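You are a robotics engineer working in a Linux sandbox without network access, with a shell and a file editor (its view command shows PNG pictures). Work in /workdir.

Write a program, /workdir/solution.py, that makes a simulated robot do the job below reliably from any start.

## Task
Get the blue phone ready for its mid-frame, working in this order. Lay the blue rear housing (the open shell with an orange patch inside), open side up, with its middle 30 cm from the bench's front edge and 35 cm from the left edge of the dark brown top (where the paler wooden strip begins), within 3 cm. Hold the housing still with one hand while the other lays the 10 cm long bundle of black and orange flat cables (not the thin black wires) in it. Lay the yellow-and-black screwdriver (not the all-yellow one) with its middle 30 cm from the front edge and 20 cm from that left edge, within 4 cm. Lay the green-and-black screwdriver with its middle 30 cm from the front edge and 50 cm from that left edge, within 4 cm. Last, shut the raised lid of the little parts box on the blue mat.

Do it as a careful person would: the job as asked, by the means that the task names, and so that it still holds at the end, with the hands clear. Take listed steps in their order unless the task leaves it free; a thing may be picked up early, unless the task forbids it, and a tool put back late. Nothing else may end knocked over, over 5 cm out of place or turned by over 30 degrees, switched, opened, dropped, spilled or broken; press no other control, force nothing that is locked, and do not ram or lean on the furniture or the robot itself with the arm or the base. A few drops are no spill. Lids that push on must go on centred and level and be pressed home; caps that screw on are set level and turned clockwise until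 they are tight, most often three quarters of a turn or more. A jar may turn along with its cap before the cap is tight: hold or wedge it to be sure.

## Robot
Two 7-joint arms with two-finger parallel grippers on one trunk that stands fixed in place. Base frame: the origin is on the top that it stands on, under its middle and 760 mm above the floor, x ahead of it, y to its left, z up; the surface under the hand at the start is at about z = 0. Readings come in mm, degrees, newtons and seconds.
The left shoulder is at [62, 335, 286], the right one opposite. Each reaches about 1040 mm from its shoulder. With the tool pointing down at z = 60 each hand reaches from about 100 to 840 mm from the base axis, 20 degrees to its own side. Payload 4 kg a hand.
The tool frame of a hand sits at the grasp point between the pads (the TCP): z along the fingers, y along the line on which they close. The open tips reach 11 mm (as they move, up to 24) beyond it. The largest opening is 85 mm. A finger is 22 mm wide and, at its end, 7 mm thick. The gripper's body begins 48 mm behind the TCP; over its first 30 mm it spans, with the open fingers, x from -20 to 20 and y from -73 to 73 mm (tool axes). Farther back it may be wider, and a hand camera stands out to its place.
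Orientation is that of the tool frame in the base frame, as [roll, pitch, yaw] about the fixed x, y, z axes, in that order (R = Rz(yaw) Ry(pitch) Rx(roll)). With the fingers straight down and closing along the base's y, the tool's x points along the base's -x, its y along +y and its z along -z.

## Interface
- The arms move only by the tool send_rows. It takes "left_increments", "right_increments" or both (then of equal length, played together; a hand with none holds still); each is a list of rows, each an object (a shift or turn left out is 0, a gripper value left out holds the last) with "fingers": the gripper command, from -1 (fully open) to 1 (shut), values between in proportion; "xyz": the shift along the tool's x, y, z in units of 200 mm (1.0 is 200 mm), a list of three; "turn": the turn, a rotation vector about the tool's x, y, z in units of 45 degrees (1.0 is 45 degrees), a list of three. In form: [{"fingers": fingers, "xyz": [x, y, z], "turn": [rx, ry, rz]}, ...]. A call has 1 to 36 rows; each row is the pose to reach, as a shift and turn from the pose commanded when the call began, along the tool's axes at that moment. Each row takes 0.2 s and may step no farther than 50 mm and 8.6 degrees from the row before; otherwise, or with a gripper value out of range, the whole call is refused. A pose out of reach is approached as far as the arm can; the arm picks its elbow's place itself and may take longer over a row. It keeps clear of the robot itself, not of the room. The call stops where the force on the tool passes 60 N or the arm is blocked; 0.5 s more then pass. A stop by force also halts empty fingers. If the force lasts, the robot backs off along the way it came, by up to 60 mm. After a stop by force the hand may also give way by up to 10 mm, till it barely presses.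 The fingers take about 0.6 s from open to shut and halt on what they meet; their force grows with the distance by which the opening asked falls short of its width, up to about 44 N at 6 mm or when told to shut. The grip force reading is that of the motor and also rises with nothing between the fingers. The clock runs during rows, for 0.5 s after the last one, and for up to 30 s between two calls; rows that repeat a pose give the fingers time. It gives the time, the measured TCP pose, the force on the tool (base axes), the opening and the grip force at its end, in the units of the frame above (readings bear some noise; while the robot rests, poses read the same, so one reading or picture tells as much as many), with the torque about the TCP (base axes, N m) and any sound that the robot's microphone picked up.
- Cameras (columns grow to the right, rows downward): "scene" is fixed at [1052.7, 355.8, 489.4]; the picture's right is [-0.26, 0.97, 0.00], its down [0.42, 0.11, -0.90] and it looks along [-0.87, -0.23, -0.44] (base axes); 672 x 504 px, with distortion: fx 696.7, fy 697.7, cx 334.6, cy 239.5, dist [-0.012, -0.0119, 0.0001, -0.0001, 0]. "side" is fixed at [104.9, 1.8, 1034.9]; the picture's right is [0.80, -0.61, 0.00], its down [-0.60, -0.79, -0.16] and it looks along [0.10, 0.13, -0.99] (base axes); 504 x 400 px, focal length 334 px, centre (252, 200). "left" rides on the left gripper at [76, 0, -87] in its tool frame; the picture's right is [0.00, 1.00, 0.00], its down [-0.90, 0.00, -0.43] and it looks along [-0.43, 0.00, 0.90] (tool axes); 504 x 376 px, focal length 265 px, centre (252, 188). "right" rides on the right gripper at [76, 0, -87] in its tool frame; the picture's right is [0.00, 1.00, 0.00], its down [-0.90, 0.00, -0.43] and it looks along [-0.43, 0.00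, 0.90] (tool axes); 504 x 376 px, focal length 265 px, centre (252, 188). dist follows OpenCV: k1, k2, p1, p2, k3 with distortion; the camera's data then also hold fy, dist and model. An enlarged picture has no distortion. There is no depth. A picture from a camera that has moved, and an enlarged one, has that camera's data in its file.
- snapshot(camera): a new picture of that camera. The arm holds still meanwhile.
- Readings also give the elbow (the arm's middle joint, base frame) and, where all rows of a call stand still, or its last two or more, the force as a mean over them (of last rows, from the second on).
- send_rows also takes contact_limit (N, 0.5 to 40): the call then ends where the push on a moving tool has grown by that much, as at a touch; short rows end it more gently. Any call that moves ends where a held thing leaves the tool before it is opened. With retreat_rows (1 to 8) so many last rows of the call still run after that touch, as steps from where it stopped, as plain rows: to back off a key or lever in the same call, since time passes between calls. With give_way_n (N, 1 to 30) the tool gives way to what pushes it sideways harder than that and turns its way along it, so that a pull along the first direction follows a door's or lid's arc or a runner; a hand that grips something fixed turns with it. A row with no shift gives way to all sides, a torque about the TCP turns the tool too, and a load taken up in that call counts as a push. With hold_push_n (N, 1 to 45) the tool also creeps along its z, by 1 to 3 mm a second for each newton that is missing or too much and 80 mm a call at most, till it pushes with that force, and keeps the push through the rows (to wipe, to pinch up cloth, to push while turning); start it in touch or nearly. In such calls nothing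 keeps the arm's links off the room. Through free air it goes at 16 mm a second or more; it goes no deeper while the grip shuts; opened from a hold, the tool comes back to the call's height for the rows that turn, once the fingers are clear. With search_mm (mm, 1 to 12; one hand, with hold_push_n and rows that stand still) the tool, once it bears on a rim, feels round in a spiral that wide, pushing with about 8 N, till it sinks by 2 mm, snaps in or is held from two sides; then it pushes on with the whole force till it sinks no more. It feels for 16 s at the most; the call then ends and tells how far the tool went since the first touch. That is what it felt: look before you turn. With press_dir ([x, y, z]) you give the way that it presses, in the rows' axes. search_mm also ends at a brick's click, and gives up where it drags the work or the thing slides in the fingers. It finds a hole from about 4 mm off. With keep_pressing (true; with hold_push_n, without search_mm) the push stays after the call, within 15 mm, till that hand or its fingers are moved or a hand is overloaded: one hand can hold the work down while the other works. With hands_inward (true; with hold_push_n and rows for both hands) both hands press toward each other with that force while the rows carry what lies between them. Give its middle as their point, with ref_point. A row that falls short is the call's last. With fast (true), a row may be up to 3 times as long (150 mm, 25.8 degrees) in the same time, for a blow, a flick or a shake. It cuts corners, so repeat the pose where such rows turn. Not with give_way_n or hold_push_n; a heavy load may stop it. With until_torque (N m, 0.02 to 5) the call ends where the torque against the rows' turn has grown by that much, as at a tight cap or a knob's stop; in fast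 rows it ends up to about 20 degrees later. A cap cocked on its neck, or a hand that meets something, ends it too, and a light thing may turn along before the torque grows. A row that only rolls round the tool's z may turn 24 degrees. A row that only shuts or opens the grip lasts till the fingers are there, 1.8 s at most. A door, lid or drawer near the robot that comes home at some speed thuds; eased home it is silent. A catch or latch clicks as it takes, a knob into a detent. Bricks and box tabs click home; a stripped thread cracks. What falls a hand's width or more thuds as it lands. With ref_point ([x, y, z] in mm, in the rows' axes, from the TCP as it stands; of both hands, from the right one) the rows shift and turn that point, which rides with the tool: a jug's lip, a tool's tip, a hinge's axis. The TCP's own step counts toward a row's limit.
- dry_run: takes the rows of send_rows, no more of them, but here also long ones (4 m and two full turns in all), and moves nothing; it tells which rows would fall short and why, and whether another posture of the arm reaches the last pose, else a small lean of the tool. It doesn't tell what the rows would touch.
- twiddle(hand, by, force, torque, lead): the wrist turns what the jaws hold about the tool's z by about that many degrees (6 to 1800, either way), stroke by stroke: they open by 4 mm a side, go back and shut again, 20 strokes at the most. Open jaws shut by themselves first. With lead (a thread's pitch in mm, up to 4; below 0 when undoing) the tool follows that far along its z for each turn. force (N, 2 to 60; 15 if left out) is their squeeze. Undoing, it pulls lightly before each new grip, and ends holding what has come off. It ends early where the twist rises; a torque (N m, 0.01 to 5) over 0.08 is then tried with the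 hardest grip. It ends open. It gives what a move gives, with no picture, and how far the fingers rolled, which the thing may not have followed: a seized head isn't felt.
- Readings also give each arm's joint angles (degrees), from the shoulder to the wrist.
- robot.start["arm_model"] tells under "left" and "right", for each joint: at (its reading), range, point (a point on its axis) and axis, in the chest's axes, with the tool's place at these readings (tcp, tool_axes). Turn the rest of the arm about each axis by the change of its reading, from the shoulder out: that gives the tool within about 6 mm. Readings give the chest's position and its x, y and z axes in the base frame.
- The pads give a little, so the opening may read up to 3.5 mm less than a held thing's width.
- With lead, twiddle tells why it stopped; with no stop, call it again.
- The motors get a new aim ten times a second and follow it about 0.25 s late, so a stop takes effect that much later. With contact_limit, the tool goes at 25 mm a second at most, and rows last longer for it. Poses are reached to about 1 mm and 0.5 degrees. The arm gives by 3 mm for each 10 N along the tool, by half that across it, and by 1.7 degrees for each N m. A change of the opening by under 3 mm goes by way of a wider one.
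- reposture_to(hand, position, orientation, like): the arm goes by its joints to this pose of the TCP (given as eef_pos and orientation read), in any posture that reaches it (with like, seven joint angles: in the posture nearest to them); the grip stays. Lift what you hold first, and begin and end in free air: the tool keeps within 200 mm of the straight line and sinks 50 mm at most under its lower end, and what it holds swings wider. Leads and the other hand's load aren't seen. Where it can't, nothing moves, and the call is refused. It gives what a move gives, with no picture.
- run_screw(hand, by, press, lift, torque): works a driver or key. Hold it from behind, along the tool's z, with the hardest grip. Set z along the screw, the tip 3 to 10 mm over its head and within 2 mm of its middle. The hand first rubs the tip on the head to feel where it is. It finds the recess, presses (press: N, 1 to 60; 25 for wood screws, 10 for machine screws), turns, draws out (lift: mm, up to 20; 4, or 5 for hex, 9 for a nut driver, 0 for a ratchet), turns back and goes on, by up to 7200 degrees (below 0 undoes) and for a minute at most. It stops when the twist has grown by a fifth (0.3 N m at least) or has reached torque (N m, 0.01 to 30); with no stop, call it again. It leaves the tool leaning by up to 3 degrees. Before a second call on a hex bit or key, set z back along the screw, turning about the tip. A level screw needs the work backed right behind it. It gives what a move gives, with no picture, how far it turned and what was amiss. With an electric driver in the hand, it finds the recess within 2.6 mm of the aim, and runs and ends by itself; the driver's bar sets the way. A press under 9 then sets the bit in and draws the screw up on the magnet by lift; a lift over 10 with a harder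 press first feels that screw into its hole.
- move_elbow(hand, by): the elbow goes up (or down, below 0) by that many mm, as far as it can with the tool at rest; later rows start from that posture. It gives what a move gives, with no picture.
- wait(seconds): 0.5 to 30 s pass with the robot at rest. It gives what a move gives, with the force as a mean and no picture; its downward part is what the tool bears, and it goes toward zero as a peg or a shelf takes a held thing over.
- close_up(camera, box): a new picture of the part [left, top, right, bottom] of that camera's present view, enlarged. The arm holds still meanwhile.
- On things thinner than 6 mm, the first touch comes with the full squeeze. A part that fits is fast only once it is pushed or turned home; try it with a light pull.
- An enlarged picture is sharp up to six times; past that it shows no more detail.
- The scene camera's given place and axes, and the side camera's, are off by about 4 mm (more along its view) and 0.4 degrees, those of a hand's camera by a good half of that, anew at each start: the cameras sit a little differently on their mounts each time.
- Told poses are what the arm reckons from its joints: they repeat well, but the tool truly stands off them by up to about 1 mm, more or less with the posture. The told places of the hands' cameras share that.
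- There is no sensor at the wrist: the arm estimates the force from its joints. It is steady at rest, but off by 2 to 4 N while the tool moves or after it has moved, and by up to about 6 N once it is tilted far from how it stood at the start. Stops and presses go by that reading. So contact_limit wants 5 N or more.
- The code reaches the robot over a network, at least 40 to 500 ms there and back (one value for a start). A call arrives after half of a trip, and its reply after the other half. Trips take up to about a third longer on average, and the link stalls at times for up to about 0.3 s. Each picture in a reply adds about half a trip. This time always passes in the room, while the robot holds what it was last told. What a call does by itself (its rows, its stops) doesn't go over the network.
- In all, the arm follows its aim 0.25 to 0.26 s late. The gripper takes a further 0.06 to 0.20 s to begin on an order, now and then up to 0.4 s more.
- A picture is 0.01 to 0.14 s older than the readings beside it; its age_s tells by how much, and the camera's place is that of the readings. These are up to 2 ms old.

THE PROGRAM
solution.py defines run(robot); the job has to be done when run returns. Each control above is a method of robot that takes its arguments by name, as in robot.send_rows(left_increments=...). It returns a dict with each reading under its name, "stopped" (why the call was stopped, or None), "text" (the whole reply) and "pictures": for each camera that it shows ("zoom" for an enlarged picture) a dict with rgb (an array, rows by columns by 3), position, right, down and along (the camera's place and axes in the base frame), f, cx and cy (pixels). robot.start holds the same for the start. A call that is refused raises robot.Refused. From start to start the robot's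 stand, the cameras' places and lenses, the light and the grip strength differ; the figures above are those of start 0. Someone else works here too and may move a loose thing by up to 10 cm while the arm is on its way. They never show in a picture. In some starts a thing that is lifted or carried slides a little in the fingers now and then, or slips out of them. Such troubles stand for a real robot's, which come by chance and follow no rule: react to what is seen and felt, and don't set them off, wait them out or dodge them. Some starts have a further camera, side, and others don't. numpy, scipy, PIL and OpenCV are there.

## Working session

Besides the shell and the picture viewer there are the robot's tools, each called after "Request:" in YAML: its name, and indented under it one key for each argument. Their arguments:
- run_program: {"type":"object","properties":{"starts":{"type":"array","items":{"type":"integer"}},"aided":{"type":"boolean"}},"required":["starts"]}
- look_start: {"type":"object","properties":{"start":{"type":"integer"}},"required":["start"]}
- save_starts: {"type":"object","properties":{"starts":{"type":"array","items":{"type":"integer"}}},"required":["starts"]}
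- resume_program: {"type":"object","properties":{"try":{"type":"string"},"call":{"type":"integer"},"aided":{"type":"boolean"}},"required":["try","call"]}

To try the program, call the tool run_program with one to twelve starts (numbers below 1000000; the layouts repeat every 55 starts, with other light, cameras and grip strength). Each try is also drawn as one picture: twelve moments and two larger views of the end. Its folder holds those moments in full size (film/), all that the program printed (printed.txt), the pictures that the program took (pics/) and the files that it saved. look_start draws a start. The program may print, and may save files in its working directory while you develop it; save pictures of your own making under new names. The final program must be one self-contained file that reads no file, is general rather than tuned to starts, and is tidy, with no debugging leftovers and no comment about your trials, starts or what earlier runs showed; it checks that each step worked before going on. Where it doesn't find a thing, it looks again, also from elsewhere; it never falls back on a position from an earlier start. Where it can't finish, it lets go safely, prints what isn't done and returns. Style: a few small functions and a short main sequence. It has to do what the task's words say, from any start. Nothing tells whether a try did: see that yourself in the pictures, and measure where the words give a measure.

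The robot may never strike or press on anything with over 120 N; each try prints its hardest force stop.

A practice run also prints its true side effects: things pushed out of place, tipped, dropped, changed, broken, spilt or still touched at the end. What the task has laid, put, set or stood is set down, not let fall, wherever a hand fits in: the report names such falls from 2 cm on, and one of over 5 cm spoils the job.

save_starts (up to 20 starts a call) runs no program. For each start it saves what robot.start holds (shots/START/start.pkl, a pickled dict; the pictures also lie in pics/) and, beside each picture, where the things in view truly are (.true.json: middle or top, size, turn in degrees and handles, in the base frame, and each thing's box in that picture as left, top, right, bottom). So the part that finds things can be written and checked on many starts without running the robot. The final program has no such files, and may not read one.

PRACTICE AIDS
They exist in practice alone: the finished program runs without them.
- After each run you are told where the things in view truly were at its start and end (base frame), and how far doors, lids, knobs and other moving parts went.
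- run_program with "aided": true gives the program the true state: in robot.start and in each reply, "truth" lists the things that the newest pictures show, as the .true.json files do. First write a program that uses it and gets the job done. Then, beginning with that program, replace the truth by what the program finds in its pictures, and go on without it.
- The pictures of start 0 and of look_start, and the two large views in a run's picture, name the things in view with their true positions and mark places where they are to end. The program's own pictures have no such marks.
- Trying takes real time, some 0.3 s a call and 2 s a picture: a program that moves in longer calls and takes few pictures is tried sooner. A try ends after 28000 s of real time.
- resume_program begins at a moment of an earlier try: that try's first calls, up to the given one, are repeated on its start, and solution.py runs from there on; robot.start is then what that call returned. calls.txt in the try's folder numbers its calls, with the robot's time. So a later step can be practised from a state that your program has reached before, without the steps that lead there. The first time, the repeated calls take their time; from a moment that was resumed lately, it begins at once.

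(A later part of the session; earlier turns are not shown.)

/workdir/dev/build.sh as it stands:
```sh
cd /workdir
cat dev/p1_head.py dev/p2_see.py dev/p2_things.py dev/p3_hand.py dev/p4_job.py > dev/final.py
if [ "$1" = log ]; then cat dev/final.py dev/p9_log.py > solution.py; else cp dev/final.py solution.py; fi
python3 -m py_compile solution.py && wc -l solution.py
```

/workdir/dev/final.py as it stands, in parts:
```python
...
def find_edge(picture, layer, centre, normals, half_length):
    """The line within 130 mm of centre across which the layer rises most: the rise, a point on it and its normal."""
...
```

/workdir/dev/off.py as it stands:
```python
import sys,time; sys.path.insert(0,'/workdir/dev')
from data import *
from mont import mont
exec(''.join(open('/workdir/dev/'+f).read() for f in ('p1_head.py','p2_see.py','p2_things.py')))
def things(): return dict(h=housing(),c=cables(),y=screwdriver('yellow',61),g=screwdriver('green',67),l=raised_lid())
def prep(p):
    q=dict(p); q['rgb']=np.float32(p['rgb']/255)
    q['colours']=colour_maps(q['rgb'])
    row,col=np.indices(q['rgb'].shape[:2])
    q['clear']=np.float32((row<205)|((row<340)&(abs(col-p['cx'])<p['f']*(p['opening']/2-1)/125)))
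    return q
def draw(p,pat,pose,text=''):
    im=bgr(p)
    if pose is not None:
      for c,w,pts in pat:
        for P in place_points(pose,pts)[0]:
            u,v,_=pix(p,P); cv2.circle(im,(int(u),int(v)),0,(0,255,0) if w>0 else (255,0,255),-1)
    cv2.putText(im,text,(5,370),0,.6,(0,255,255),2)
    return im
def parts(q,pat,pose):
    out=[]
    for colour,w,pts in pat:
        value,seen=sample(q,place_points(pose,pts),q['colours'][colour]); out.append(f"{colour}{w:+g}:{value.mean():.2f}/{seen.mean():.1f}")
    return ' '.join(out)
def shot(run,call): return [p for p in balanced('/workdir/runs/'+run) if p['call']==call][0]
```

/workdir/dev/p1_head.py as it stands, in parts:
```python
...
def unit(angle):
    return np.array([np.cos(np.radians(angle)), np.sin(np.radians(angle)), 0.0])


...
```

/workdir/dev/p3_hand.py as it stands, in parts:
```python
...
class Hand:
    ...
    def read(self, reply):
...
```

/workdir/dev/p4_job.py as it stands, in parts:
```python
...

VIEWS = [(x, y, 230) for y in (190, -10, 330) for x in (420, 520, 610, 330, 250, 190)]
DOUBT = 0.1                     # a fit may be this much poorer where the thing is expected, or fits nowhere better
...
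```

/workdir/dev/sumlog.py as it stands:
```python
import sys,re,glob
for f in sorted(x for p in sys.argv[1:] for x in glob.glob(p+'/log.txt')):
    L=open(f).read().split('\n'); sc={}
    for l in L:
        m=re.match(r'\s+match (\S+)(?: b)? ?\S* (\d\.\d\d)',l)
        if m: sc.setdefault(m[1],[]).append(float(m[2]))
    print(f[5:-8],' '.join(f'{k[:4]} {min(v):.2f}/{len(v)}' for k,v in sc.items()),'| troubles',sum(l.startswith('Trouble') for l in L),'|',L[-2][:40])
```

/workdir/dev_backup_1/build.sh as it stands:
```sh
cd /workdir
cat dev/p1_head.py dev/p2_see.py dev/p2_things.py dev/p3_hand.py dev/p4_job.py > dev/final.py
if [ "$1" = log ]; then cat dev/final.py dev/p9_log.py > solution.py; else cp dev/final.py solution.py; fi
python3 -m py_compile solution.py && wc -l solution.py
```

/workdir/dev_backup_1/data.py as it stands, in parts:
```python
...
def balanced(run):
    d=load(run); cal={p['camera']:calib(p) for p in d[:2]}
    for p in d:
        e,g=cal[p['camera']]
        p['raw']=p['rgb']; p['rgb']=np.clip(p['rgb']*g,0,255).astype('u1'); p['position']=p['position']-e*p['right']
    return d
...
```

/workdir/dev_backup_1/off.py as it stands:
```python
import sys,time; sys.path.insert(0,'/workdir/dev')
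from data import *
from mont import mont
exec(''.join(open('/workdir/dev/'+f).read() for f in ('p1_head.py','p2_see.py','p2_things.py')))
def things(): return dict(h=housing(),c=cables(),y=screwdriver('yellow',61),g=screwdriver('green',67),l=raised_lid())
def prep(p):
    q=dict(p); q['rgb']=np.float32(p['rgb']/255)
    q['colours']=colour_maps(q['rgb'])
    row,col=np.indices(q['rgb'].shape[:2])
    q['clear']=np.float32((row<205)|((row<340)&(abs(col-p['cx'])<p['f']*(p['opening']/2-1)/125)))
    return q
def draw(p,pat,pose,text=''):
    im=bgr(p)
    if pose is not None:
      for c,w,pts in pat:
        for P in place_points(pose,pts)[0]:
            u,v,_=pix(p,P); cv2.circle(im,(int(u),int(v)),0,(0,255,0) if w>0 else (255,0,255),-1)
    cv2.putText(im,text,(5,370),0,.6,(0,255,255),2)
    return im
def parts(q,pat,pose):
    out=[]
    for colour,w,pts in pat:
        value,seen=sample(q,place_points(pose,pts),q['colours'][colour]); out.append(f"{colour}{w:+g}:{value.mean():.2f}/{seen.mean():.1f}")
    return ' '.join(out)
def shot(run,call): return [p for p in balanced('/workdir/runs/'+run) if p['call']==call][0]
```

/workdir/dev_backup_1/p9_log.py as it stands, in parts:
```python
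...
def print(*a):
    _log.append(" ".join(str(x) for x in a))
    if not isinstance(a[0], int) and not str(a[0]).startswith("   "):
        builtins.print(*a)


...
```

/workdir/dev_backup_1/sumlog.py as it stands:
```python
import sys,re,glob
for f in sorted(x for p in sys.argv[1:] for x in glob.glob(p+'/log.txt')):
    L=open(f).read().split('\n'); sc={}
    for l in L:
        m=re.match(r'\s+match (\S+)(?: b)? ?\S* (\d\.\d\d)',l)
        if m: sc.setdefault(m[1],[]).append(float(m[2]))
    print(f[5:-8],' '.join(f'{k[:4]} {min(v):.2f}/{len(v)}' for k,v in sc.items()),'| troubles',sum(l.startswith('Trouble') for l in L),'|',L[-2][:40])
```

Request:
run_program:
  starts: [3,9]
  aided: true

```text
start 3: the program ran to its end; ended at 869 s after 489 calls; force stops 0; side effects: none; picture: runs/020_start3/film.png
truly, at the start (base frame, mm): blue rear housing middle [326.0, 290.0, 10.0], turned 48.0 degrees; repair bench top [194.0, -183.0, 0.0], turned -90.0 degrees; flex cable bundle middle [518.0, 222.0, 12.0], turned 93.0 degrees; yellow precision screwdriver middle [371.0, 165.0, 10.0], turned -156.0 degrees; green precision screwdriver middle [375.0, 121.0, 10.0], turned -6.0 degrees; left mat lid middle [569.0, 85.0, 29.0], turned to 142.0 degrees (shut 0.0, open 142.0); small shield can middle [501.0, 499.0, 28.0], turned -24.0 degrees; rusty vibration motor middle [496.0, 484.0, 30.0], turned -163.0 degrees; small shield can middle [489.0, 496.0, 28.0], turned -48.0 degrees; earpiece speaker middle [517.0, 468.0, 33.0], turned -19.0 degrees; earpiece speaker middle [515.0, 470.0, 29.0], turned -29.0 degrees; small shield can middle [499.0, 473.0, 28.0], turned -78.0 degrees; round speaker magnet middle [502.0, 485.0, 14.0],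 turned -88.0 degrees; white phone frame middle [526.0, 617.0, 21.0], turned 15.0 degrees; solder wire spool middle [525.0, 430.0, 14.0], turned -138.0 degrees; teal phone body middle [517.0, 687.0, 39.0], turned 5.0 degrees
truly, at the end (base frame, mm): blue rear housing middle [135.0, 109.0, 4.0], turned -14.0 degrees; repair bench top [194.0, -183.0, 0.0], turned -90.0 degrees; flex cable bundle middle [129.0, 111.0, 8.0], turned -16.0 degrees; yellow precision screwdriver middle [151.0, 250.0, 8.0], turned -14.0 degrees; green precision screwdriver middle [63.0, -149.0, 8.0], turned 56.0 degrees; left mat lid middle [569.0, 85.0, 29.0], turned to 142.0 degrees (shut 0.0, open 142.0); alcohol spray bottle trigger middle [510.0, -214.0, 180.0], turned to -0.0 degrees (shut 0.0, open 20.0); black wallet middle [222.0, 605.0, 122.0], turned -86.0 degrees; dark rubber block middle [253.0, 652.0, 119.0], turned -89.0 degrees; glue carton middle [256.0, 605.0, 67.0], turned -88.0 degrees; opened black phone middle [368.0, 607.0, 26.0], turned 8.0 degrees; long tweezers middle [274.0, 732.0, 116.0], turned -94.0 degrees; swab carton middle [259.0, 647.0, 67.0], turned -95.0 degrees; black back cover middle [372.0, 603.0, 20.0], turned 3.0 degrees; pink and blue toothbrush middle [365.0, 507.0, 13.0], turned 3.0 degrees; yellow basket middle [252.0, 657.0, 65.0], turned -92.0 degrees
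truly, parts that move: left mat lid turns from 0 (shut) to 142 (open) degrees: 142 at the start, 142 to 142 on the way, 142 at the end; alcohol spray bottle trigger turns from 0 (shut) to 20 (open) degrees: -0 at the start, -0 to -0 on the way, -0 at the end; hot plate power button slides from 0 (shut) to 2 (open) mm: -0 at the start, -0 to -0 on the way, -0 at the end; right mat lid turns from 0 (shut) to 142 (open) degrees: -0 at the start, -0 to -0 on the way, -0 at the end; middle mat lid turns from 0 (shut) to 142 (open) degrees: -0 at the start, -0 to -0 on the way, -0 at the end
SCENE housing (95, 50)
SCENE trouble the right hand felt nothing under it
While drawing back: the right hand felt nothing under it
While drawing back: the right hand felt nothing under it
Trouble: the fingers don't hold the housing
SCENE yellow-and-black screwdriver (70, 215)
SCENE trouble the right hand can't reach [ 89. 226.  65.]
Trouble: the right hand can't reach [ 95. 220. 110.]
Trouble: the right hand can't reach [ 95. 219. 110.]
SCENE green-and-black screwdriver (60, -140)
Trouble: can't see the green-and-black screwdriver
Trouble: can't see the green-and-black screwdriver
Trouble: can't see the green-and-black screwdriver
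Trouble: can't see the green-and-black screwdriver
Trouble: can't see the green-and-black screwdriver
Trouble: can't see the green-and-black screwdriver
undone ['lay the green-and-black screwdriver', 'shut the lid']

start 9: the program ran to its end; ended at 534 s after 232 calls; force stops 0; side effects: none; picture: runs/020_start9/film.png
truly, at the start (base frame, mm): blue rear housing middle [326.0, 290.0, 10.0], turned 48.0 degrees; repair bench top [194.0, -183.0, 0.0], turned -90.0 degrees; flex cable bundle middle [518.0, 222.0, 12.0], turned 93.0 degrees; yellow precision screwdriver middle [371.0, 165.0, 10.0], turned -156.0 degrees; green precision screwdriver middle [375.0, 121.0, 10.0], turned -6.0 degrees; left mat lid middle [569.0, 85.0, 29.0], turned to 142.0 degrees (shut 0.0, open 142.0); small shield can middle [501.0, 499.0, 28.0], turned -24.0 degrees; small shield can middle [489.0, 496.0, 28.0], turned -48.0 degrees; rusty vibration motor middle [496.0, 484.0, 30.0], turned -163.0 degrees; earpiece speaker middle [517.0, 468.0, 33.0], turned -19.0 degrees; small shield can middle [499.0, 473.0, 28.0], turned -78.0 degrees; earpiece speaker middle [515.0, 470.0, 29.0], turned -29.0 degrees; white phone frame middle [526.0, 617.0, 21.0], turned 15.0 degrees; round speaker magnet middle [502.0, 485.0, 14.0], turned -88.0 degrees; dark grey phone middle [370.0, 34.0, 9.0], turned 13.0 degrees; teal phone body middle [517.0, 687.0, 39.0], turned 5.0 degrees
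truly, at the end (base frame, mm): blue rear housing middle [145.0, 106.0, 4.0], turned -15.0 degrees; repair bench top [194.0, -183.0, 0.0], turned -90.0 degrees; flex cable bundle middle [138.0, 110.0, 8.0], turned -18.0 degrees; yellow precision screwdriver middle [147.0, 253.0, 8.0], turned 166.0 degrees; green precision screwdriver middle [144.0, -43.0, 8.0], turned 15.0 degrees; left mat lid middle [519.0, 85.0, 12.0], turned to -0.0 degrees (shut 0.0, open 142.0); alcohol spray bottle trigger middle [510.0, -214.0, 180.0], turned to -0.0 degrees (shut 0.0, open 20.0); black wallet middle [222.0, 605.0, 122.0], turned -86.0 degrees; dark rubber block middle [253.0, 652.0, 119.0], turned -89.0 degrees; glue carton middle [256.0, 605.0, 67.0], turned -88.0 degrees; opened black phone middle [368.0, 607.0, 26.0], turned 8.0 degrees; long tweezers middle [274.0, 732.0, 116.0], turned -94.0 degrees; swab carton middle [259.0, 647.0, 67.0], turned -95.0 degrees; black back cover middle [372.0, 603.0, 20.0], turned 3.0 degrees; pink and blue toothbrush middle [365.0, 508.0, 13.0], turned 3.0 degrees; small shield can middle [489.0, 496.0, 28.0], turned -48.0 degrees
truly, parts that move: left mat lid turns from 0 (shut) to 142 (open) degrees: 142 at the start, -0.1 to 142 on the way, -0 at the end; alcohol spray bottle trigger turns from 0 (shut) to 20 (open) degrees: -0 at the start, -0 to -0 on the way, -0 at the end; middle mat lid turns from 0 (shut) to 142 (open) degrees: -0 at the start, -0 to -0 on the way, -0 at the end
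SCENE housing (130, 205)
SCENE cable bundle (215, -20)
SCENE green-and-black screwdriver (-20, 170)
undone []
```

```bash
cd /workdir && python3 - <<'E'
def sub(f,a,b):
    s=open(f).read(); assert s.count(a)==1,(f,a,s.count(a)); open(f,'w').write(s.replace(a,b))
sub('dev/p4_job.py','for y in (190, -10, 330) for x in (420, 520, 610, 330, 250, 190)]','for y in (190, -10, 330, -160) for x in (420, 520, 610, 330, 240, 150)]')
E
sh dev/build.sh log
```

```text
805 solution.py
```

Request:
run_program:
  starts: [27,28,29,30,31,32,34,35]
  aided: true

```text
start 27: the program ran to its end; ended at 298 s after 135 calls; force stops 0; side effects: none; picture: runs/021_start27/film.png
truly, at the start (base frame, mm): blue rear housing middle [376.0, 240.0, 10.0], turned 48.0 degrees; repair bench top [244.0, -232.0, 0.0], turned -90.0 degrees; flex cable bundle middle [568.0, 172.0, 12.0], turned 93.0 degrees; yellow precision screwdriver middle [421.0, 115.0, 10.0], turned -156.0 degrees; green precision screwdriver middle [425.0, 71.0, 10.0], turned -6.0 degrees; left mat lid middle [619.0, 35.0, 29.0], turned to 142.0 degrees (shut 0.0, open 142.0); teal main board middle [412.0, 390.0, 12.0], turned 0.0 degrees; flux syringe middle [479.0, 341.0, 12.0], turned -88.0 degrees; small shield can middle [549.0, 423.0, 28.0], turned -78.0 degrees; earpiece speaker middle [566.0, 418.0, 33.0], turned -19.0 degrees; small shield can middle [539.0, 446.0, 28.0], turned -48.0 degrees; rusty vibration motor middle [546.0, 434.0, 30.0], turned -163.0 degrees; brown wick carton middle [485.0, 387.0, 7.0], turned 14.0 degrees; earpiece speaker middle [565.0, 420.0, 29.0], turned -29.0 degrees; grey toothbrush middle [498.0, 371.0, 5.0], turned 18.0 degrees; small shield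 can middle [551.0, 449.0, 28.0], turned -24.0 degrees
truly, at the end (base frame, mm): blue rear housing middle [189.0, 60.0, 4.0], turned -15.0 degrees; repair bench top [244.0, -232.0, 0.0], turned -90.0 degrees; flex cable bundle middle [186.0, 61.0, 8.0], turned -19.0 degrees; yellow precision screwdriver middle [192.0, 206.0, 8.0], turned 165.0 degrees; green precision screwdriver middle [189.0, -89.0, 8.0], turned 15.0 degrees; left mat lid middle [569.0, 35.0, 12.0], turned to -0.0 degrees (shut 0.0, open 142.0); black wallet middle [272.0, 555.0, 122.0], turned -86.0 degrees; long tweezers middle [324.0, 682.0, 116.0], turned -94.0 degrees; glue carton middle [306.0, 555.0, 67.0], turned -88.0 degrees; yellow basket middle [302.0, 607.0, 65.0], turned -92.0 degrees; amber tape roll middle [278.0, 556.0, 48.0], turned -90.0 degrees; opened black phone middle [418.0, 557.0, 26.0], turned 9.0 degrees; black back cover middle [422.0, 553.0, 20.0], turned 3.0 degrees; pink and blue toothbrush middle [415.0, 458.0, 13.0], turned 3.0 degrees; black phone chassis middle [419.0, 659.0, 33.0], turned 7.0 degrees; gutted phone frame middle [422.0, 650.0, 27.0], turned 9.0 degrees
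truly, parts that move: left mat lid turns from 0 (shut) to 142 (open) degrees: 142 at the start, -0.1 to 142 on the way, -0 at the end; alcohol spray bottle trigger turns from 0 (shut) to 20 (open) degrees: -0 at the start, -0 to -0 on the way, -0 at the end; middle mat lid turns from 0 (shut) to 142 (open) degrees: -0 at the start, -0 to -0 on the way, -0 at the end
The job is done.

start 28: the program ran to its end; ended at 287 s after 134 calls; force stops 0; side effects: none; picture: runs/021_start28/film.png
truly, at the start (base frame, mm): blue rear housing middle [376.0, 240.0, 10.0], turned 48.0 degrees; repair bench top [244.0, -232.0, 0.0], turned -90.0 degrees; flex cable bundle middle [568.0, 172.0, 12.0], turned 93.0 degrees; yellow precision screwdriver middle [421.0, 115.0, 10.0], turned -156.0 degrees; green precision screwdriver middle [425.0, 71.0, 10.0], turned -6.0 degrees; left mat lid middle [619.0, 35.0, 29.0], turned to 142.0 degrees (shut 0.0, open 142.0); earpiece speaker middle [566.0, 418.0, 33.0], turned -19.0 degrees; rusty vibration motor middle [546.0, 434.0, 30.0], turned -163.0 degrees; small shield can middle [551.0, 449.0, 28.0], turned -24.0 degrees; small shield can middle [539.0, 446.0, 28.0], turned -48.0 degrees; small shield can middle [549.0, 423.0, 28.0], turned -78.0 degrees; earpiece speaker middle [565.0, 420.0, 29.0], turned -29.0 degrees; round speaker magnet middle [552.0, 435.0, 14.0], turned -88.0 degrees; solder wire spool middle [575.0, 380.0, 14.0], turned -138.0 degrees; white phone frame middle [576.0, 567.0, 21.0], turned 15.0 degrees; brown wick carton middle [485.0, 387.0, 7.0], turned 14.0 degrees
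truly, at the end (base frame, mm): blue rear housing middle [189.0, 63.0, 4.0], turned -14.0 degrees; repair bench top [244.0, -232.0, 0.0], turned -90.0 degrees; flex cable bundle middle [176.0, 66.0, 8.0], turned -18.0 degrees; yellow precision screwdriver middle [196.0, 207.0, 8.0], turned 165.0 degrees; green precision screwdriver middle [191.0, -89.0, 8.0], turned 14.0 degrees; left mat lid middle [569.0, 35.0, 12.0], turned to 0.1 degrees (shut 0.0, open 142.0); dark rubber block middle [303.0, 602.0, 119.0], turned -89.0 degrees; black wallet middle [272.0, 555.0, 122.0], turned -86.0 degrees; long tweezers middle [324.0, 682.0, 116.0], turned -94.0 degrees; glue carton middle [306.0, 555.0, 67.0], turned -88.0 degrees; swab carton middle [309.0, 597.0, 67.0], turned -94.0 degrees; yellow basket middle [302.0, 607.0, 65.0], turned -92.0 degrees; amber tape roll middle [278.0, 556.0, 48.0], turned -90.0 degrees; opened black phone middle [418.0, 557.0, 26.0], turned 9.0 degrees; black back cover middle [422.0, 553.0, 20.0], turned 3.0 degrees; pink and blue toothbrush middle [415.0, 458.0, 13.0], turned 3.0 degrees
truly, parts that move: left mat lid turns from 0 (shut) to 142 (open) degrees: 142 at the start, -0.1 to 142 on the way, 0.1 at the end; alcohol spray bottle trigger turns from 0 (shut) to 20 (open) degrees: -0 at the start, -0 to -0 on the way, -0 at the end; middle mat lid turns from 0 (shut) to 142 (open) degrees: -0 at the start, -0 to -0 on the way, -0 at the end
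The job is done.

start 29: the program ran to its end; ended at 290 s after 138 calls; force stops 0; side effects: none; picture: runs/021_start29/film.png
truly, at the start (base frame, mm): blue rear housing middle [376.0, 240.0, 10.0], turned 48.0 degrees; repair bench top [244.0, -233.0, 0.0], turned -90.0 degrees; flex cable bundle middle [568.0, 172.0, 12.0], turned 93.0 degrees; yellow precision screwdriver middle [421.0, 115.0, 10.0], turned -156.0 degrees; green precision screwdriver middle [425.0, 71.0, 10.0], turned -6.0 degrees; left mat lid middle [619.0, 35.0, 29.0], turned to 142.0 degrees (shut 0.0, open 142.0); earpiece speaker middle [567.0, 418.0, 33.0], turned -19.0 degrees; small shield can middle [549.0, 423.0, 28.0], turned -78.0 degrees; rusty vibration motor middle [546.0, 434.0, 30.0], turned -163.0 degrees; small shield can middle [539.0, 446.0, 28.0], turned -48.0 degrees; earpiece speaker middle [565.0, 420.0, 29.0], turned -29.0 degrees; small shield can middle [551.0, 449.0, 28.0], turned -24.0 degrees; round speaker magnet middle [552.0, 435.0, 14.0], turned -88.0 degrees; syringe cap middle [528.0, 350.0, 12.0], turned -90.0 degrees; brown wick carton middle [485.0, 387.0, 7.0], turned 14.0 degrees; flux syringe middle [479.0, 341.0, 12.0], turned -88.0 degrees
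truly, at the end (base frame, mm): blue rear housing middle [194.0, 61.0, 4.0], turned -15.0 degrees; repair bench top [244.0, -233.0, 0.0], turned -90.0 degrees; flex cable bundle middle [183.0, 66.0, 8.0], turned -18.0 degrees; yellow precision screwdriver middle [198.0, 207.0, 8.0], turned 166.0 degrees; green precision screwdriver middle [194.0, -89.0, 8.0], turned 15.0 degrees; left mat lid middle [569.0, 34.0, 12.0], turned to -0.0 degrees (shut 0.0, open 142.0); dark rubber block middle [303.0, 602.0, 119.0], turned -89.0 degrees; black wallet middle [272.0, 555.0, 122.0], turned -86.0 degrees; long tweezers middle [324.0, 682.0, 116.0], turned -94.0 degrees; glue carton middle [306.0, 555.0, 67.0], turned -88.0 degrees; swab carton middle [309.0, 597.0, 67.0], turned -95.0 degrees; yellow basket middle [302.0, 607.0, 65.0], turned -92.0 degrees; amber tape roll middle [278.0, 556.0, 48.0], turned -90.0 degrees; opened black phone middle [418.0, 557.0, 26.0], turned 8.0 degrees; black back cover middle [422.0, 553.0, 20.0], turned 3.0 degrees; pink and blue toothbrush middle [415.0, 458.0, 13.0], turned 3.0 degrees
truly, parts that move: left mat lid turns from 0 (shut) to 142 (open) degrees: 142 at the start, -0.1 to 142 on the way, -0 at the end; alcohol spray bottle trigger turns from 0 (shut) to 20 (open) degrees: -0 at the start, -0 to -0 on the way, -0 at the end; middle mat lid turns from 0 (shut) to 142 (open) degrees: -0 at the start, -0 to -0 on the way, -0 at the end
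The job is done.

start 30: the program ran to its end; ended at 299 s after 140 calls; force stops 0; side effects: none; picture: runs/021_start30/film.png
truly, at the start (base frame, mm): blue rear housing middle [376.0, 240.0, 10.0], turned 48.0 degrees; repair bench top [244.0, -232.0, 0.0], turned -90.0 degrees; flex cable bundle middle [568.0, 172.0, 12.0], turned 93.0 degrees; yellow precision screwdriver middle [421.0, 115.0, 10.0], turned -156.0 degrees; green precision screwdriver middle [425.0, 71.0, 10.0], turned -6.0 degrees; left mat lid middle [619.0, 35.0, 29.0], turned to 142.0 degrees (shut 0.0, open 142.0); earpiece speaker middle [566.0, 418.0, 33.0], turned -19.0 degrees; small shield can middle [549.0, 423.0, 28.0], turned -78.0 degrees; rusty vibration motor middle [546.0, 434.0, 30.0], turned -163.0 degrees; earpiece speaker middle [565.0, 420.0, 29.0], turned -29.0 degrees; small shield can middle [539.0, 446.0, 28.0], turned -48.0 degrees; small shield can middle [551.0, 449.0, 28.0], turned -24.0 degrees; syringe cap middle [528.0, 350.0, 12.0], turned -90.0 degrees; flux syringe middle [479.0, 341.0, 12.0], turned -88.0 degrees; brown wick carton middle [485.0, 387.0, 7.0], turned 14.0 degrees; grey toothbrush middle [498.0, 371.0, 5.0], turned 18.0 degrees
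truly, at the end (base frame, mm): blue rear housing middle [193.0, 59.0, 4.0], turned -16.0 degrees; repair bench top [244.0, -232.0, 0.0], turned -90.0 degrees; flex cable bundle middle [186.0, 60.0, 8.0], turned -21.0 degrees; yellow precision screwdriver middle [194.0, 205.0, 8.0], turned 165.0 degrees; green precision screwdriver middle [193.0, -89.0, 8.0], turned 15.0 degrees; left mat lid middle [569.0, 35.0, 12.0], turned to -0.0 degrees (shut 0.0, open 142.0); dark rubber block middle [303.0, 602.0, 119.0], turned -89.0 degrees; black wallet middle [272.0, 555.0, 122.0], turned -86.0 degrees; long tweezers middle [324.0, 682.0, 116.0], turned -94.0 degrees; glue carton middle [306.0, 555.0, 67.0], turned -88.0 degrees; swab carton middle [309.0, 597.0, 67.0], turned -94.0 degrees; yellow basket middle [302.0, 607.0, 65.0], turned -92.0 degrees; amber tape roll middle [278.0, 556.0, 48.0], turned -90.0 degrees; opened black phone middle [418.0, 557.0, 26.0], turned 9.0 degrees; black back cover middle [422.0, 553.0, 20.0], turned 3.0 degrees; pink and blue toothbrush middle [415.0, 458.0, 13.0], turned 3.0 degrees
truly, parts that move: left mat lid turns from 0 (shut) to 142 (open) degrees: 142 at the start, -0.1 to 142 on the way, -0 at the end; alcohol spray bottle trigger turns from 0 (shut) to 20 (open) degrees: -0 at the start, -0 to -0 on the way, -0 at the end; middle mat lid turns from 0 (shut) to 142 (open) degrees: -0 at the start, -0 to -0 on the way, -0 at the end
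The job is done.

start 31: the program ran to its end; ended at 290 s after 140 calls; force stops 0; side effects: none; picture: runs/021_start31/film.png
truly, at the start (base frame, mm): blue rear housing middle [376.0, 240.0, 10.0], turned 48.0 degrees; repair bench top [244.0, -233.0, 0.0], turned -90.0 degrees; flex cable bundle middle [568.0, 172.0, 12.0], turned 93.0 degrees; yellow precision screwdriver middle [421.0, 115.0, 10.0], turned -156.0 degrees; green precision screwdriver middle [425.0, 71.0, 10.0], turned -6.0 degrees; left mat lid middle [619.0, 35.0, 29.0], turned to 142.0 degrees (shut 0.0, open 142.0); earpiece speaker middle [567.0, 418.0, 33.0], turned -19.0 degrees; syringe cap middle [528.0, 350.0, 12.0], turned -90.0 degrees; small shield can middle [549.0, 423.0, 28.0], turned -78.0 degrees; earpiece speaker middle [565.0, 420.0, 29.0], turned -29.0 degrees; burnt flux tin middle [559.0, 329.0, 12.0], turned -90.0 degrees; flux syringe middle [479.0, 341.0, 12.0], turned -88.0 degrees; rusty vibration motor middle [546.0, 434.0, 30.0], turned -163.0 degrees; solder wire spool middle [575.0, 380.0, 14.0], turned -138.0 degrees; grey toothbrush middle [498.0, 371.0, 5.0], turned 18.0 degrees; small shield can middle [539.0, 446.0, 28.0], turned -48.0 degrees
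truly, at the end (base frame, mm): blue rear housing middle [200.0, 58.0, 4.0], turned -15.0 degrees; repair bench top [244.0, -233.0, 0.0], turned -90.0 degrees; flex cable bundle middle [193.0, 60.0, 8.0], turned -23.0 degrees; yellow precision screwdriver middle [200.0, 205.0, 8.0], turned 165.0 degrees; green precision screwdriver middle [199.0, -89.0, 8.0], turned 15.0 degrees; left mat lid middle [569.0, 34.0, 12.0], turned to -0.0 degrees (shut 0.0, open 142.0); black wallet middle [272.0, 555.0, 122.0], turned -86.0 degrees; long tweezers middle [324.0, 682.0, 116.0], turned -94.0 degrees; glue carton middle [306.0, 555.0, 67.0], turned -88.0 degrees; swab carton middle [309.0, 597.0, 67.0], turned -95.0 degrees; yellow basket middle [302.0, 607.0, 65.0], turned -92.0 degrees; amber tape roll middle [278.0, 556.0, 48.0], turned -90.0 degrees; opened black phone middle [418.0, 557.0, 26.0], turned 8.0 degrees; black back cover middle [422.0, 553.0, 20.0], turned 3.0 degrees; pink and blue toothbrush middle [415.0, 458.0, 13.0], turned 3.0 degrees; black phone chassis middle [419.0, 659.0, 33.0], turned 7.0 degrees
truly, parts that move: left mat lid turns from 0 (shut) to 142 (open) degrees: 142 at the start, -0.1 to 142 on the way, -0 at the end; middle mat lid turns from 0 (shut) to 142 (open) degrees: -0 at the start, -0 to -0 on the way, -0 at the end
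The job is done.

start 32: the program ran to its end; ended at 321 s after 138 calls; force stops 0; side effects: none; picture: runs/021_start32/film.png
truly, at the start (base frame, mm): blue rear housing middle [376.0, 240.0, 10.0], turned 48.0 degrees; repair bench top [244.0, -233.0, 0.0], turned -90.0 degrees; flex cable bundle middle [568.0, 172.0, 12.0], turned 93.0 degrees; yellow precision screwdriver middle [421.0, 115.0, 10.0], turned -156.0 degrees; green precision screwdriver middle [425.0, 71.0, 10.0], turned -6.0 degrees; left mat lid middle [619.0, 35.0, 29.0], turned to 142.0 degrees (shut 0.0, open 142.0); alcohol spray bottle trigger middle [560.0, -264.0, 180.0], turned to -0.0 degrees (shut 0.0, open 20.0); beige rag middle [448.0, -76.0, 10.0], its own corners [[363.0, -41.0, 3.0], [399.0, -153.0, 2.0], [524.0, -105.0, 6.0], [502.0, -3.0, 8.0]], 73% lying open; dark grey phone middle [420.0, -16.0, 9.0], turned 13.0 degrees; green lens cloth middle [499.0, -36.0, 4.0], its own corners [[470.0, -3.0, 3.0], [478.0, -72.0, 4.0], [480.0, -77.0, 5.0], [469.0, -8.0, 4.0]], 56% lying open; flux syringe middle [479.0, 341.0, 12.0], turned -88.0 degrees; pink SIM tray middle [532.0, -29.0, 3.0], turned -95.0 degrees; right mat lid middle [569.0, -56.0, 12.0], turned to -0.0 degrees (shut 0.0, open 142.0); olive circuit board middle [404.0, 325.0, 4.0], turned 18.0 degrees; teal main board middle [412.0, 390.0, 12.0], turned 0.0 degrees; brown flex board middle [480.0, 312.0, 4.0], turned 60.0 degrees
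truly, at the end (base frame, mm): blue rear housing middle [199.0, 59.0, 4.0], turned -14.0 degrees; repair bench top [244.0, -233.0, 0.0], turned -90.0 degrees; flex cable bundle middle [191.0, 61.0, 8.0], turned -22.0 degrees; yellow precision screwdriver middle [199.0, 205.0, 8.0], turned 165.0 degrees; green precision screwdriver middle [195.0, -91.0, 8.0], turned 14.0 degrees; left mat lid middle [569.0, 34.0, 12.0], turned to -0.0 degrees (shut 0.0, open 142.0); dark rubber block middle [303.0, 602.0, 119.0], turned -89.0 degrees; black wallet middle [272.0, 555.0, 122.0], turned -86.0 degrees; long tweezers middle [324.0, 682.0, 116.0], turned -94.0 degrees; glue carton middle [306.0, 555.0, 67.0], turned -88.0 degrees; yellow basket middle [302.0, 607.0, 65.0], turned -92.0 degrees; opened black phone middle [418.0, 557.0, 26.0], turned 8.0 degrees; black back cover middle [422.0, 553.0, 20.0], turned 3.0 degrees; pink and blue toothbrush middle [415.0, 458.0, 13.0], turned 3.0 degrees; black phone chassis middle [419.0, 659.0, 33.0], turned 7.0 degrees; gutted phone frame middle [423.0, 650.0, 27.0], turned 9.0 degrees
truly, parts that move: left mat lid turns from 0 (shut) to 142 (open) degrees: 142 at the start, -0.1 to 142 on the way, -0 at the end; alcohol spray bottle trigger turns from 0 (shut) to 20 (open) degrees: -0 at the start, -0 to -0 on the way, -0 at the end; right mat lid turns from 0 (shut) to 142 (open) degrees: -0 at the start, -0 to -0 on the way, -0 at the end; middle mat lid turns from 0 (shut) to 142 (open) degrees: -0 at the start, -0 to -0 on the way, -0 at the end
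The job is done.

start 34: the program ran to its end; ended at 292 s after 139 calls; force stops 0; side effects: none; picture: runs/021_start34/film.png
truly, at the start (base frame, mm): blue rear housing middle [376.0, 240.0, 10.0], turned 48.0 degrees; repair bench top [244.0, -232.0, 0.0], turned -90.0 degrees; flex cable bundle middle [568.0, 172.0, 12.0], turned 93.0 degrees; yellow precision screwdriver middle [421.0, 115.0, 10.0], turned -156.0 degrees; green precision screwdriver middle [425.0, 71.0, 10.0], turned -6.0 degrees; left mat lid middle [619.0, 35.0, 29.0], turned to 142.0 degrees (shut 0.0, open 142.0); earpiece speaker middle [566.0, 418.0, 33.0], turned -19.0 degrees; earpiece speaker middle [565.0, 420.0, 29.0], turned -29.0 degrees; small shield can middle [549.0, 423.0, 28.0], turned -78.0 degrees; rusty vibration motor middle [546.0, 434.0, 30.0], turned -163.0 degrees; small shield can middle [551.0, 449.0, 28.0], turned -24.0 degrees; small shield can middle [539.0, 446.0, 28.0], turned -48.0 degrees; solder wire spool middle [575.0, 380.0, 14.0], turned -138.0 degrees; round speaker magnet middle [552.0, 435.0, 14.0], turned -88.0 degrees; syringe cap middle [528.0, 350.0, 12.0], turned -90.0 degrees; burnt flux tin middle [559.0, 329.0, 12.0], turned -90.0 degrees
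truly, at the end (base frame, mm): blue rear housing middle [194.0, 64.0, 4.0], turned -16.0 degrees; repair bench top [244.0, -232.0, 0.0], turned -90.0 degrees; flex cable bundle middle [189.0, 67.0, 8.0], turned -18.0 degrees; yellow precision screwdriver middle [198.0, 209.0, 8.0], turned 165.0 degrees; green precision screwdriver middle [193.0, -85.0, 8.0], turned 15.0 degrees; left mat lid middle [569.0, 35.0, 12.0], turned to -0.0 degrees (shut 0.0, open 142.0); dark rubber block middle [303.0, 602.0, 119.0], turned -89.0 degrees; black wallet middle [272.0, 555.0, 122.0], turned -86.0 degrees; long tweezers middle [324.0, 682.0, 116.0], turned -94.0 degrees; glue carton middle [306.0, 555.0, 67.0], turned -88.0 degrees; swab carton middle [309.0, 597.0, 67.0], turned -94.0 degrees; yellow basket middle [302.0, 607.0, 65.0], turned -92.0 degrees; amber tape roll middle [278.0, 556.0, 48.0], turned -90.0 degrees; opened black phone middle [418.0, 557.0, 26.0], turned 9.0 degrees; black back cover middle [422.0, 553.0, 20.0], turned 3.0 degrees; pink and blue toothbrush middle [415.0, 458.0, 13.0], turned 3.0 degrees
truly, parts that move: left mat lid turns from 0 (shut) to 142 (open) degrees: 142 at the start, -0.1 to 142 on the way, -0 at the end; alcohol spray bottle trigger turns from 0 (shut) to 20 (open) degrees: -0 at the start, -0 to -0 on the way, -0 at the end; middle mat lid turns from 0 (shut) to 142 (open) degrees: -0 at the start, -0 to -0 on the way, -0 at the end
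The job is done.

start 35: the program ran to its end; ended at 325 s after 155 calls; force stops 0; side effects: none; picture: runs/021_start35/film.png
truly, at the start (base frame, mm): blue rear housing middle [376.0, 240.0, 10.0], turned 48.0 degrees; repair bench top [244.0, -232.0, 0.0], turned -90.0 degrees; flex cable bundle middle [568.0, 172.0, 12.0], turned 93.0 degrees; yellow precision screwdriver middle [421.0, 115.0, 10.0], turned -156.0 degrees; green precision screwdriver middle [425.0, 71.0, 10.0], turned -6.0 degrees; left mat lid middle [619.0, 35.0, 29.0], turned to 142.0 degrees (shut 0.0, open 142.0); flux syringe middle [479.0, 341.0, 12.0], turned -88.0 degrees; short blue charging board middle [474.0, 276.0, 4.0], turned 121.0 degrees; grey SIM reader board middle [488.0, 288.0, 5.0], turned -39.0 degrees; long blue charging board middle [499.0, 290.0, 5.0], turned 95.0 degrees; brown flex board middle [480.0, 313.0, 4.0], turned 60.0 degrees; tiny green sensor board middle [490.0, 298.0, 3.0], turned 104.0 degrees; long green charging board middle [512.0, 281.0, 7.0], turned 102.0 degrees; green antenna board middle [485.0, 263.0, 3.0], turned 6.0 degrees; black camera cover middle [525.0, 285.0, 5.0], turned -90.0 degrees; black and silver mid-frame middle [449.0, 219.0, 5.0], turned -26.0 degrees
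truly, at the end (base frame, mm): blue rear housing middle [190.0, 59.0, 4.0], turned -15.0 degrees; repair bench top [244.0, -232.0, 0.0], turned -90.0 degrees; flex cable bundle middle [181.0, 60.0, 8.0], turned -18.0 degrees; yellow precision screwdriver middle [195.0, 204.0, 8.0], turned 165.0 degrees; green precision screwdriver middle [190.0, -92.0, 8.0], turned 15.0 degrees; left mat lid middle [569.0, 35.0, 12.0], turned to -0.0 degrees (shut 0.0, open 142.0); black wallet middle [272.0, 555.0, 122.0], turned -86.0 degrees; glue carton middle [306.0, 555.0, 67.0], turned -88.0 degrees; yellow basket middle [302.0, 607.0, 65.0], turned -92.0 degrees; amber tape roll middle [278.0, 556.0, 48.0], turned -90.0 degrees; opened black phone middle [418.0, 557.0, 26.0], turned 9.0 degrees; black back cover middle [422.0, 553.0, 20.0], turned 3.0 degrees; pink and blue toothbrush middle [415.0, 458.0, 13.0], turned 3.0 degrees; gold back cover middle [380.0, -195.0, 3.0], turned -4.0 degrees; hot plate power button middle [393.0, -302.0, 31.0], slid to -0.0 (shut 0.0, open 2.0); magnifying glass middle [421.0, 429.0, 6.0], turned 177.0 degrees
truly, parts that move: left mat lid turns from 0 (shut) to 142 (open) degrees: 142 at the start, -0.1 to 142 on the way, -0 at the end; middle mat lid turns from 0 (shut) to 142 (open) degrees: -0 at the start, -0 to -0 on the way, -0 at the end; right mat lid turns from 0 (shut) to 142 (open) degrees: -0 at the start, -0 to -0 on the way, -0 at the end; hot plate power button slides from 0 (shut) to 2 (open) mm: -0 at the start, -0 to -0 on the way, -0 at the end
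Trouble: the fingers don't hold the housing
The job is done.
```

```bash
cd /workdir && python3 dev/sumlog.py 'runs/021*'; grep -n -B16 -A30 "^Trouble" runs/021_start35/log.txt | cut -c1-210
```

```text
021_start27 hous 0.81/10 cabl 0.34/8 yell 0.86/6 gree 0.86/5 rais 0.77/3 | troubles 0 | The job is done.
021_start28 hous 0.82/10 cabl 0.44/8 yell 0.86/6 gree 0.88/5 rais 0.77/3 | troubles 0 | The job is done.
021_start29 hous 0.82/10 cabl 0.33/8 yell 0.85/6 gree 0.88/5 rais 0.77/3 | troubles 0 | The job is done.
021_start30 hous 0.78/10 cabl 0.32/8 yell 0.87/6 gree 0.88/5 rais 0.77/3 | troubles 0 | The job is done.
021_start31 hous 0.74/11 cabl 0.34/8 yell 0.87/6 gree 0.86/5 rais 0.77/3 | troubles 0 | The job is done.
021_start32 hous 0.83/10 cabl 0.35/8 yell 0.83/6 gree 0.84/5 rais 0.77/3 | troubles 0 | The job is done.
021_start34 hous 0.82/10 cabl 0.34/8 yell 0.85/6 gree 0.85/5 rais 0.77/3 | troubles 0 | The job is done.
021_start35 hous 0.82/13 cabl 0.44/8 yell 0.88/6 gree 0.89/5 rais 0.77/3 | troubles 1 | The job is done.
20-15 34s L [299.9, 469.8, 270.2] [180, 10, 10] F [0, 2, -1] w 85.3 q [-51, 7, -26, 108, 6, 76, 12]
21-16 snapshot left
22-17 36s L [379.9, 530.1, 300.4] [-180, 0, 30] F [0, 1, 0] w 85.3 q [-50, 12, -22, 96, 5, 73, -3]
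23-18 40s R [419.5, 191.0, 230.0] [180, 0, 0] F [0, 0, 1] w 85.3 q [57, 49, 4, 45, -3, 86, -54]
24-19 snapshot right
25-      match housing 0.91  [376. 239.  48.] err -0.2 -0.7 0.0
26-20 44s R [354.2, 215.6, 110.5] [-180, 0, 48] F [-1, 0, 0] w 85.3 q [59, 52, -6, 61, 5, 67, -16]
27-21 snapshot right
28-      match housing 0.91  [377. 239.  47.] err -0.4 -1.1 -1.0
29-22 48s R [355.2, 215.4, 49.1] [-180, 0, 47] F [0, 0, 1] w 85.3 q [59, 57, -6, 64, 5, 60, -18]
30-23 snapshot right
31-      match housing 0.88  [376. 239.  48.] err -0.9 -1.2 -0.5
32-24 53s R [354.8, 214.9, 12.3] [-180, 0, 47] F [-2, -1, 2] w 85.3 q [59, 60, -5, 65, 6, 56, -18] touch
33-25 54s R [354.9, 214.8, 17.2] [-180, 0, 47] F [-1, -1, 0] w 85.3 q [59, 59, -5, 65, 6, 56, -18]
34-26 56s R [354.9, 214.9, 17.7] [-180, 0, 47] F [-1, -1, 0] w 75.6 q [59, 59, -5, 65, 6, 56, -18]
35-27 57s R [354.6, 215.0, 54.1] [-180, 0, 47] F [0, 0, 0] w 66.8 q [59, 56, -6, 64, 5, 60, -18]
36:Trouble: the fingers don't hold the housing
37-28 58s R [354.8, 214.7, 53.3] [-180, 0, 47] F [0, 0, 0] w 0.0 q [59, 56, -6, 64, 5, 60, -18]
38-29 60s R [354.8, 214.7, 53.3] [-180, 0, 47] F [0, 0, 0] w 0.0 q [59, 56, -6, 64, 5, 60, -18]
39-30 62s R [354.8, 214.7, 53.2] [-180, 0, 47] F [0, 0, 0] w 85.3 q [59, 56, -6, 64, 5, 60, -18]
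40-31 63s R [354.5, 215.2, 110.5] [-180, 0, 47] F [0, 1, -1] w 85.3 q [59, 52, -6, 62, 5, 66, -18]
41-32 67s R [300.4, -170.1, 300.1] [180, 0, 30] F [0, 0, 1] w 85.3 q [34, -2, 0, 110, 0, 72, -4]
42-33 71s R [373.2, 214.7, 169.5] [180, 0, 0] F [0, 1, 1] w 85.3 q [60, 50, 1, 53, -1, 77, -59]
43-34 snapshot right
44-      truth blue rear housing [375.0, 237.0, 10.0] 47.0 4
45-      match housing 0.90  [375. 237.  47.] err -0.1 -0.0 0.0
46-35 75s R [354.0, 213.4, 110.2] [180, 0, 47] F [0, 1, 2] w 85.3 q [57, 52, -10, 62, 8, 66, -20]
47-36 snapshot right
48-      match housing 0.91  [375. 236.  46.] err -0.3 -0.5 -0.5
49-37 78s R [364.7, 224.7, 48.8] [180, 0, 47] F [0, 1, 2] w 85.3 q [57, 58, -9, 61, 9, 61, -19]
50-38 snapshot right
51-      match housing 0.93  [376. 236.  47.] err -0.2 -0.9 0.0
52-39 83s R [364.1, 225.4, 17.2] [180, 0, 47] F [0, 0, 3] w 85.3 q [58, 61, -8, 62, 9, 58, -20] touch
53-40 83s R [365.4, 224.4, 21.9] [-180, 0, 47] F [0, 2, 1] w 85.3 q [57, 61, -9, 61, 9, 59, -19]
54-41 85s R [364.8, 223.9, 21.6] [-180, 0, 47] F [1, 1, 1] w 75.2 q [57, 61, -8, 61, 9, 59, -20]
55-42 87s R [364.8, 223.9, 58.3] [-180, 0, 47] F [-1, 0, 0] w 75.2 q [57, 58, -9, 60, 8, 63, -19]
56-43 90s R [173.8, 62.7, 57.2] [180, 0, -15] F [0, 1, 1] w 75.2 q [79, 35, 8, 113, -8, 33, -82]
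57-44 95s R [174.4, 63.0, 17.5] [-180, 0, -15] F [-1, 2, 2] w 75.2 q [78, 40, 6, 114, -9, 26, -80] touch
58-45 97s R [174.5, 62.5, 17.3] [-180, 0, -15] F [0, 1, 1] w 85.3 q [78, 40, 6, 114, -9, 26, -80]
59-46 98s R [174.7, 62.5, 110.3] [-180, 0, -15] F [0, 1, 1] w 85.3 q [80, 28, 9, 110, -6, 41, -82]
60-47 100s R [199.7, 58.5, 199.8] [180, 0, 0] F [0, 1, 2] w 85.3 q [75, 21, 6, 102, -2, 58, -68]
61-48 snapshot right
62-      truth blue rear housing [190.0, 59.0, 4.0] -15.0 0
63-      match housing 0.90  [191.  58. 345.] err 1.5 -0.7 0.0
64-49 103s R [300.0, -170.6, 299.1] [-180, 0, 30] F [0, 0, -1] w 85.3 q [48, -2, 15, 110, 0, 72, -4]
65-50 107s L [420.3, 189.8, 229.7] [180, 0, 0] F [0, 1, 0] w 85.3 q [-9, 20, -39, 102, 14, 63, -36]
66-51 snapshot left
```

```bash
cd /workdir && python3 - <<'E'
import sys; sys.path.insert(0,'dev')
from off import *
import glob
R=[]
for d in sorted(glob.glob('/workdir/runs/01[3-4]*')+glob.glob('/workdir/runs/021*')):
    S=balanced(d)
    try:
        pr=[p for p in S if abs(p['position'][1]+140)<15 and p['position'][2]>340][0]
        pl=[p for p in S if abs(p['position'][1]-485)<20 and p['position'][2]>300][0]
    except IndexError: print(d,'none'); continue
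    q=prep(pr); red,green,_=np.log(cv2.split(q['rgb']+0.03))
    redder,front,inward=find_edge(q,red-green,np.array([-120,-150,0]),np.arange(-8,8.1,0.5),80)
    near=front+350*unit(inward)+(440-front[1])*unit(inward+90)
    q=prep(pl)
    paler,strip,_=find_edge(q,q['colours']['wood']*q['rgb'][...,1],near,[inward+90],55)
    g=strip+(300-350)*unit(inward)-355*unit(inward+90)
    R.append((redder,paler)); print(d[14:],round(redder,3),round(paler,3),inward,g[:2].round(),end=' | ')
print(); print(np.min(R,0),np.max(R,0))
E
```

```text
013_start10 0.0 0.156 -8.0 [83. 74.] | 013_start12 0.0 0.12 -8.0 [ 90. 120.] | 013_start13 0.0 0.168 -8.0 [83. 74.] | 013_start14 0.0 0.146 -8.0 [83. 75.] | 013_start15 0.0 0.138 -8.0 [83. 72.] | 013_start16 0.0 0.123 -8.0 [83. 76.] | 013_start17 0.0 0.145 -8.0 [83. 74.] | 013_start18 0.0 0.142 -8.0 [83. 74.] | 013_start7 0.0 0.148 -8.0 [83. 71.] | 013_start9 0.0 0.097 -8.0 [ 90. 119.] | 014_start16 0.0 0.12 -8.0 [83. 75.] | 014_start19 0.0 0.132 -8.0 [83. 73.] | 014_start20 0.0 0.154 -8.0 [83. 73.] | 014_start21 0.0 0.138 -8.0 [83. 75.] | 014_start22 0.0 0.134 -8.0 [83. 73.] | 014_start23 0.0 0.145 -8.0 [83. 73.] | 014_start24 0.0 0.131 -8.0 [84. 77.] | 014_start25 0.0 0.141 -8.0 [83. 74.] | 014_start26 0.0 0.142 -8.0 [83. 74.] | 014_start33 0.0 0.127 -8.0 [83. 73.] | 021_start27 0.0 0.157 -8.0 [83. 74.] | 021_start28 0.0 0.116 -8.0 [83. 75.] | 021_start29 0.0 0.136 -8.0 [83. 74.] | 021_start30 0.0 0.161 -8.0 [83. 72.] | 021_start31 0.0 0.147 -8.0 [83. 72.] | 021_start32 0.0 0.151 -8.0 [83. 72.] | 021_start34 0.0 0.15 -8.0 [83. 74.] | 021_start35 0.0 0.13 -8.0 [83. 72.] | 
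[0.         0.09748055] [0.         0.16841522]
```

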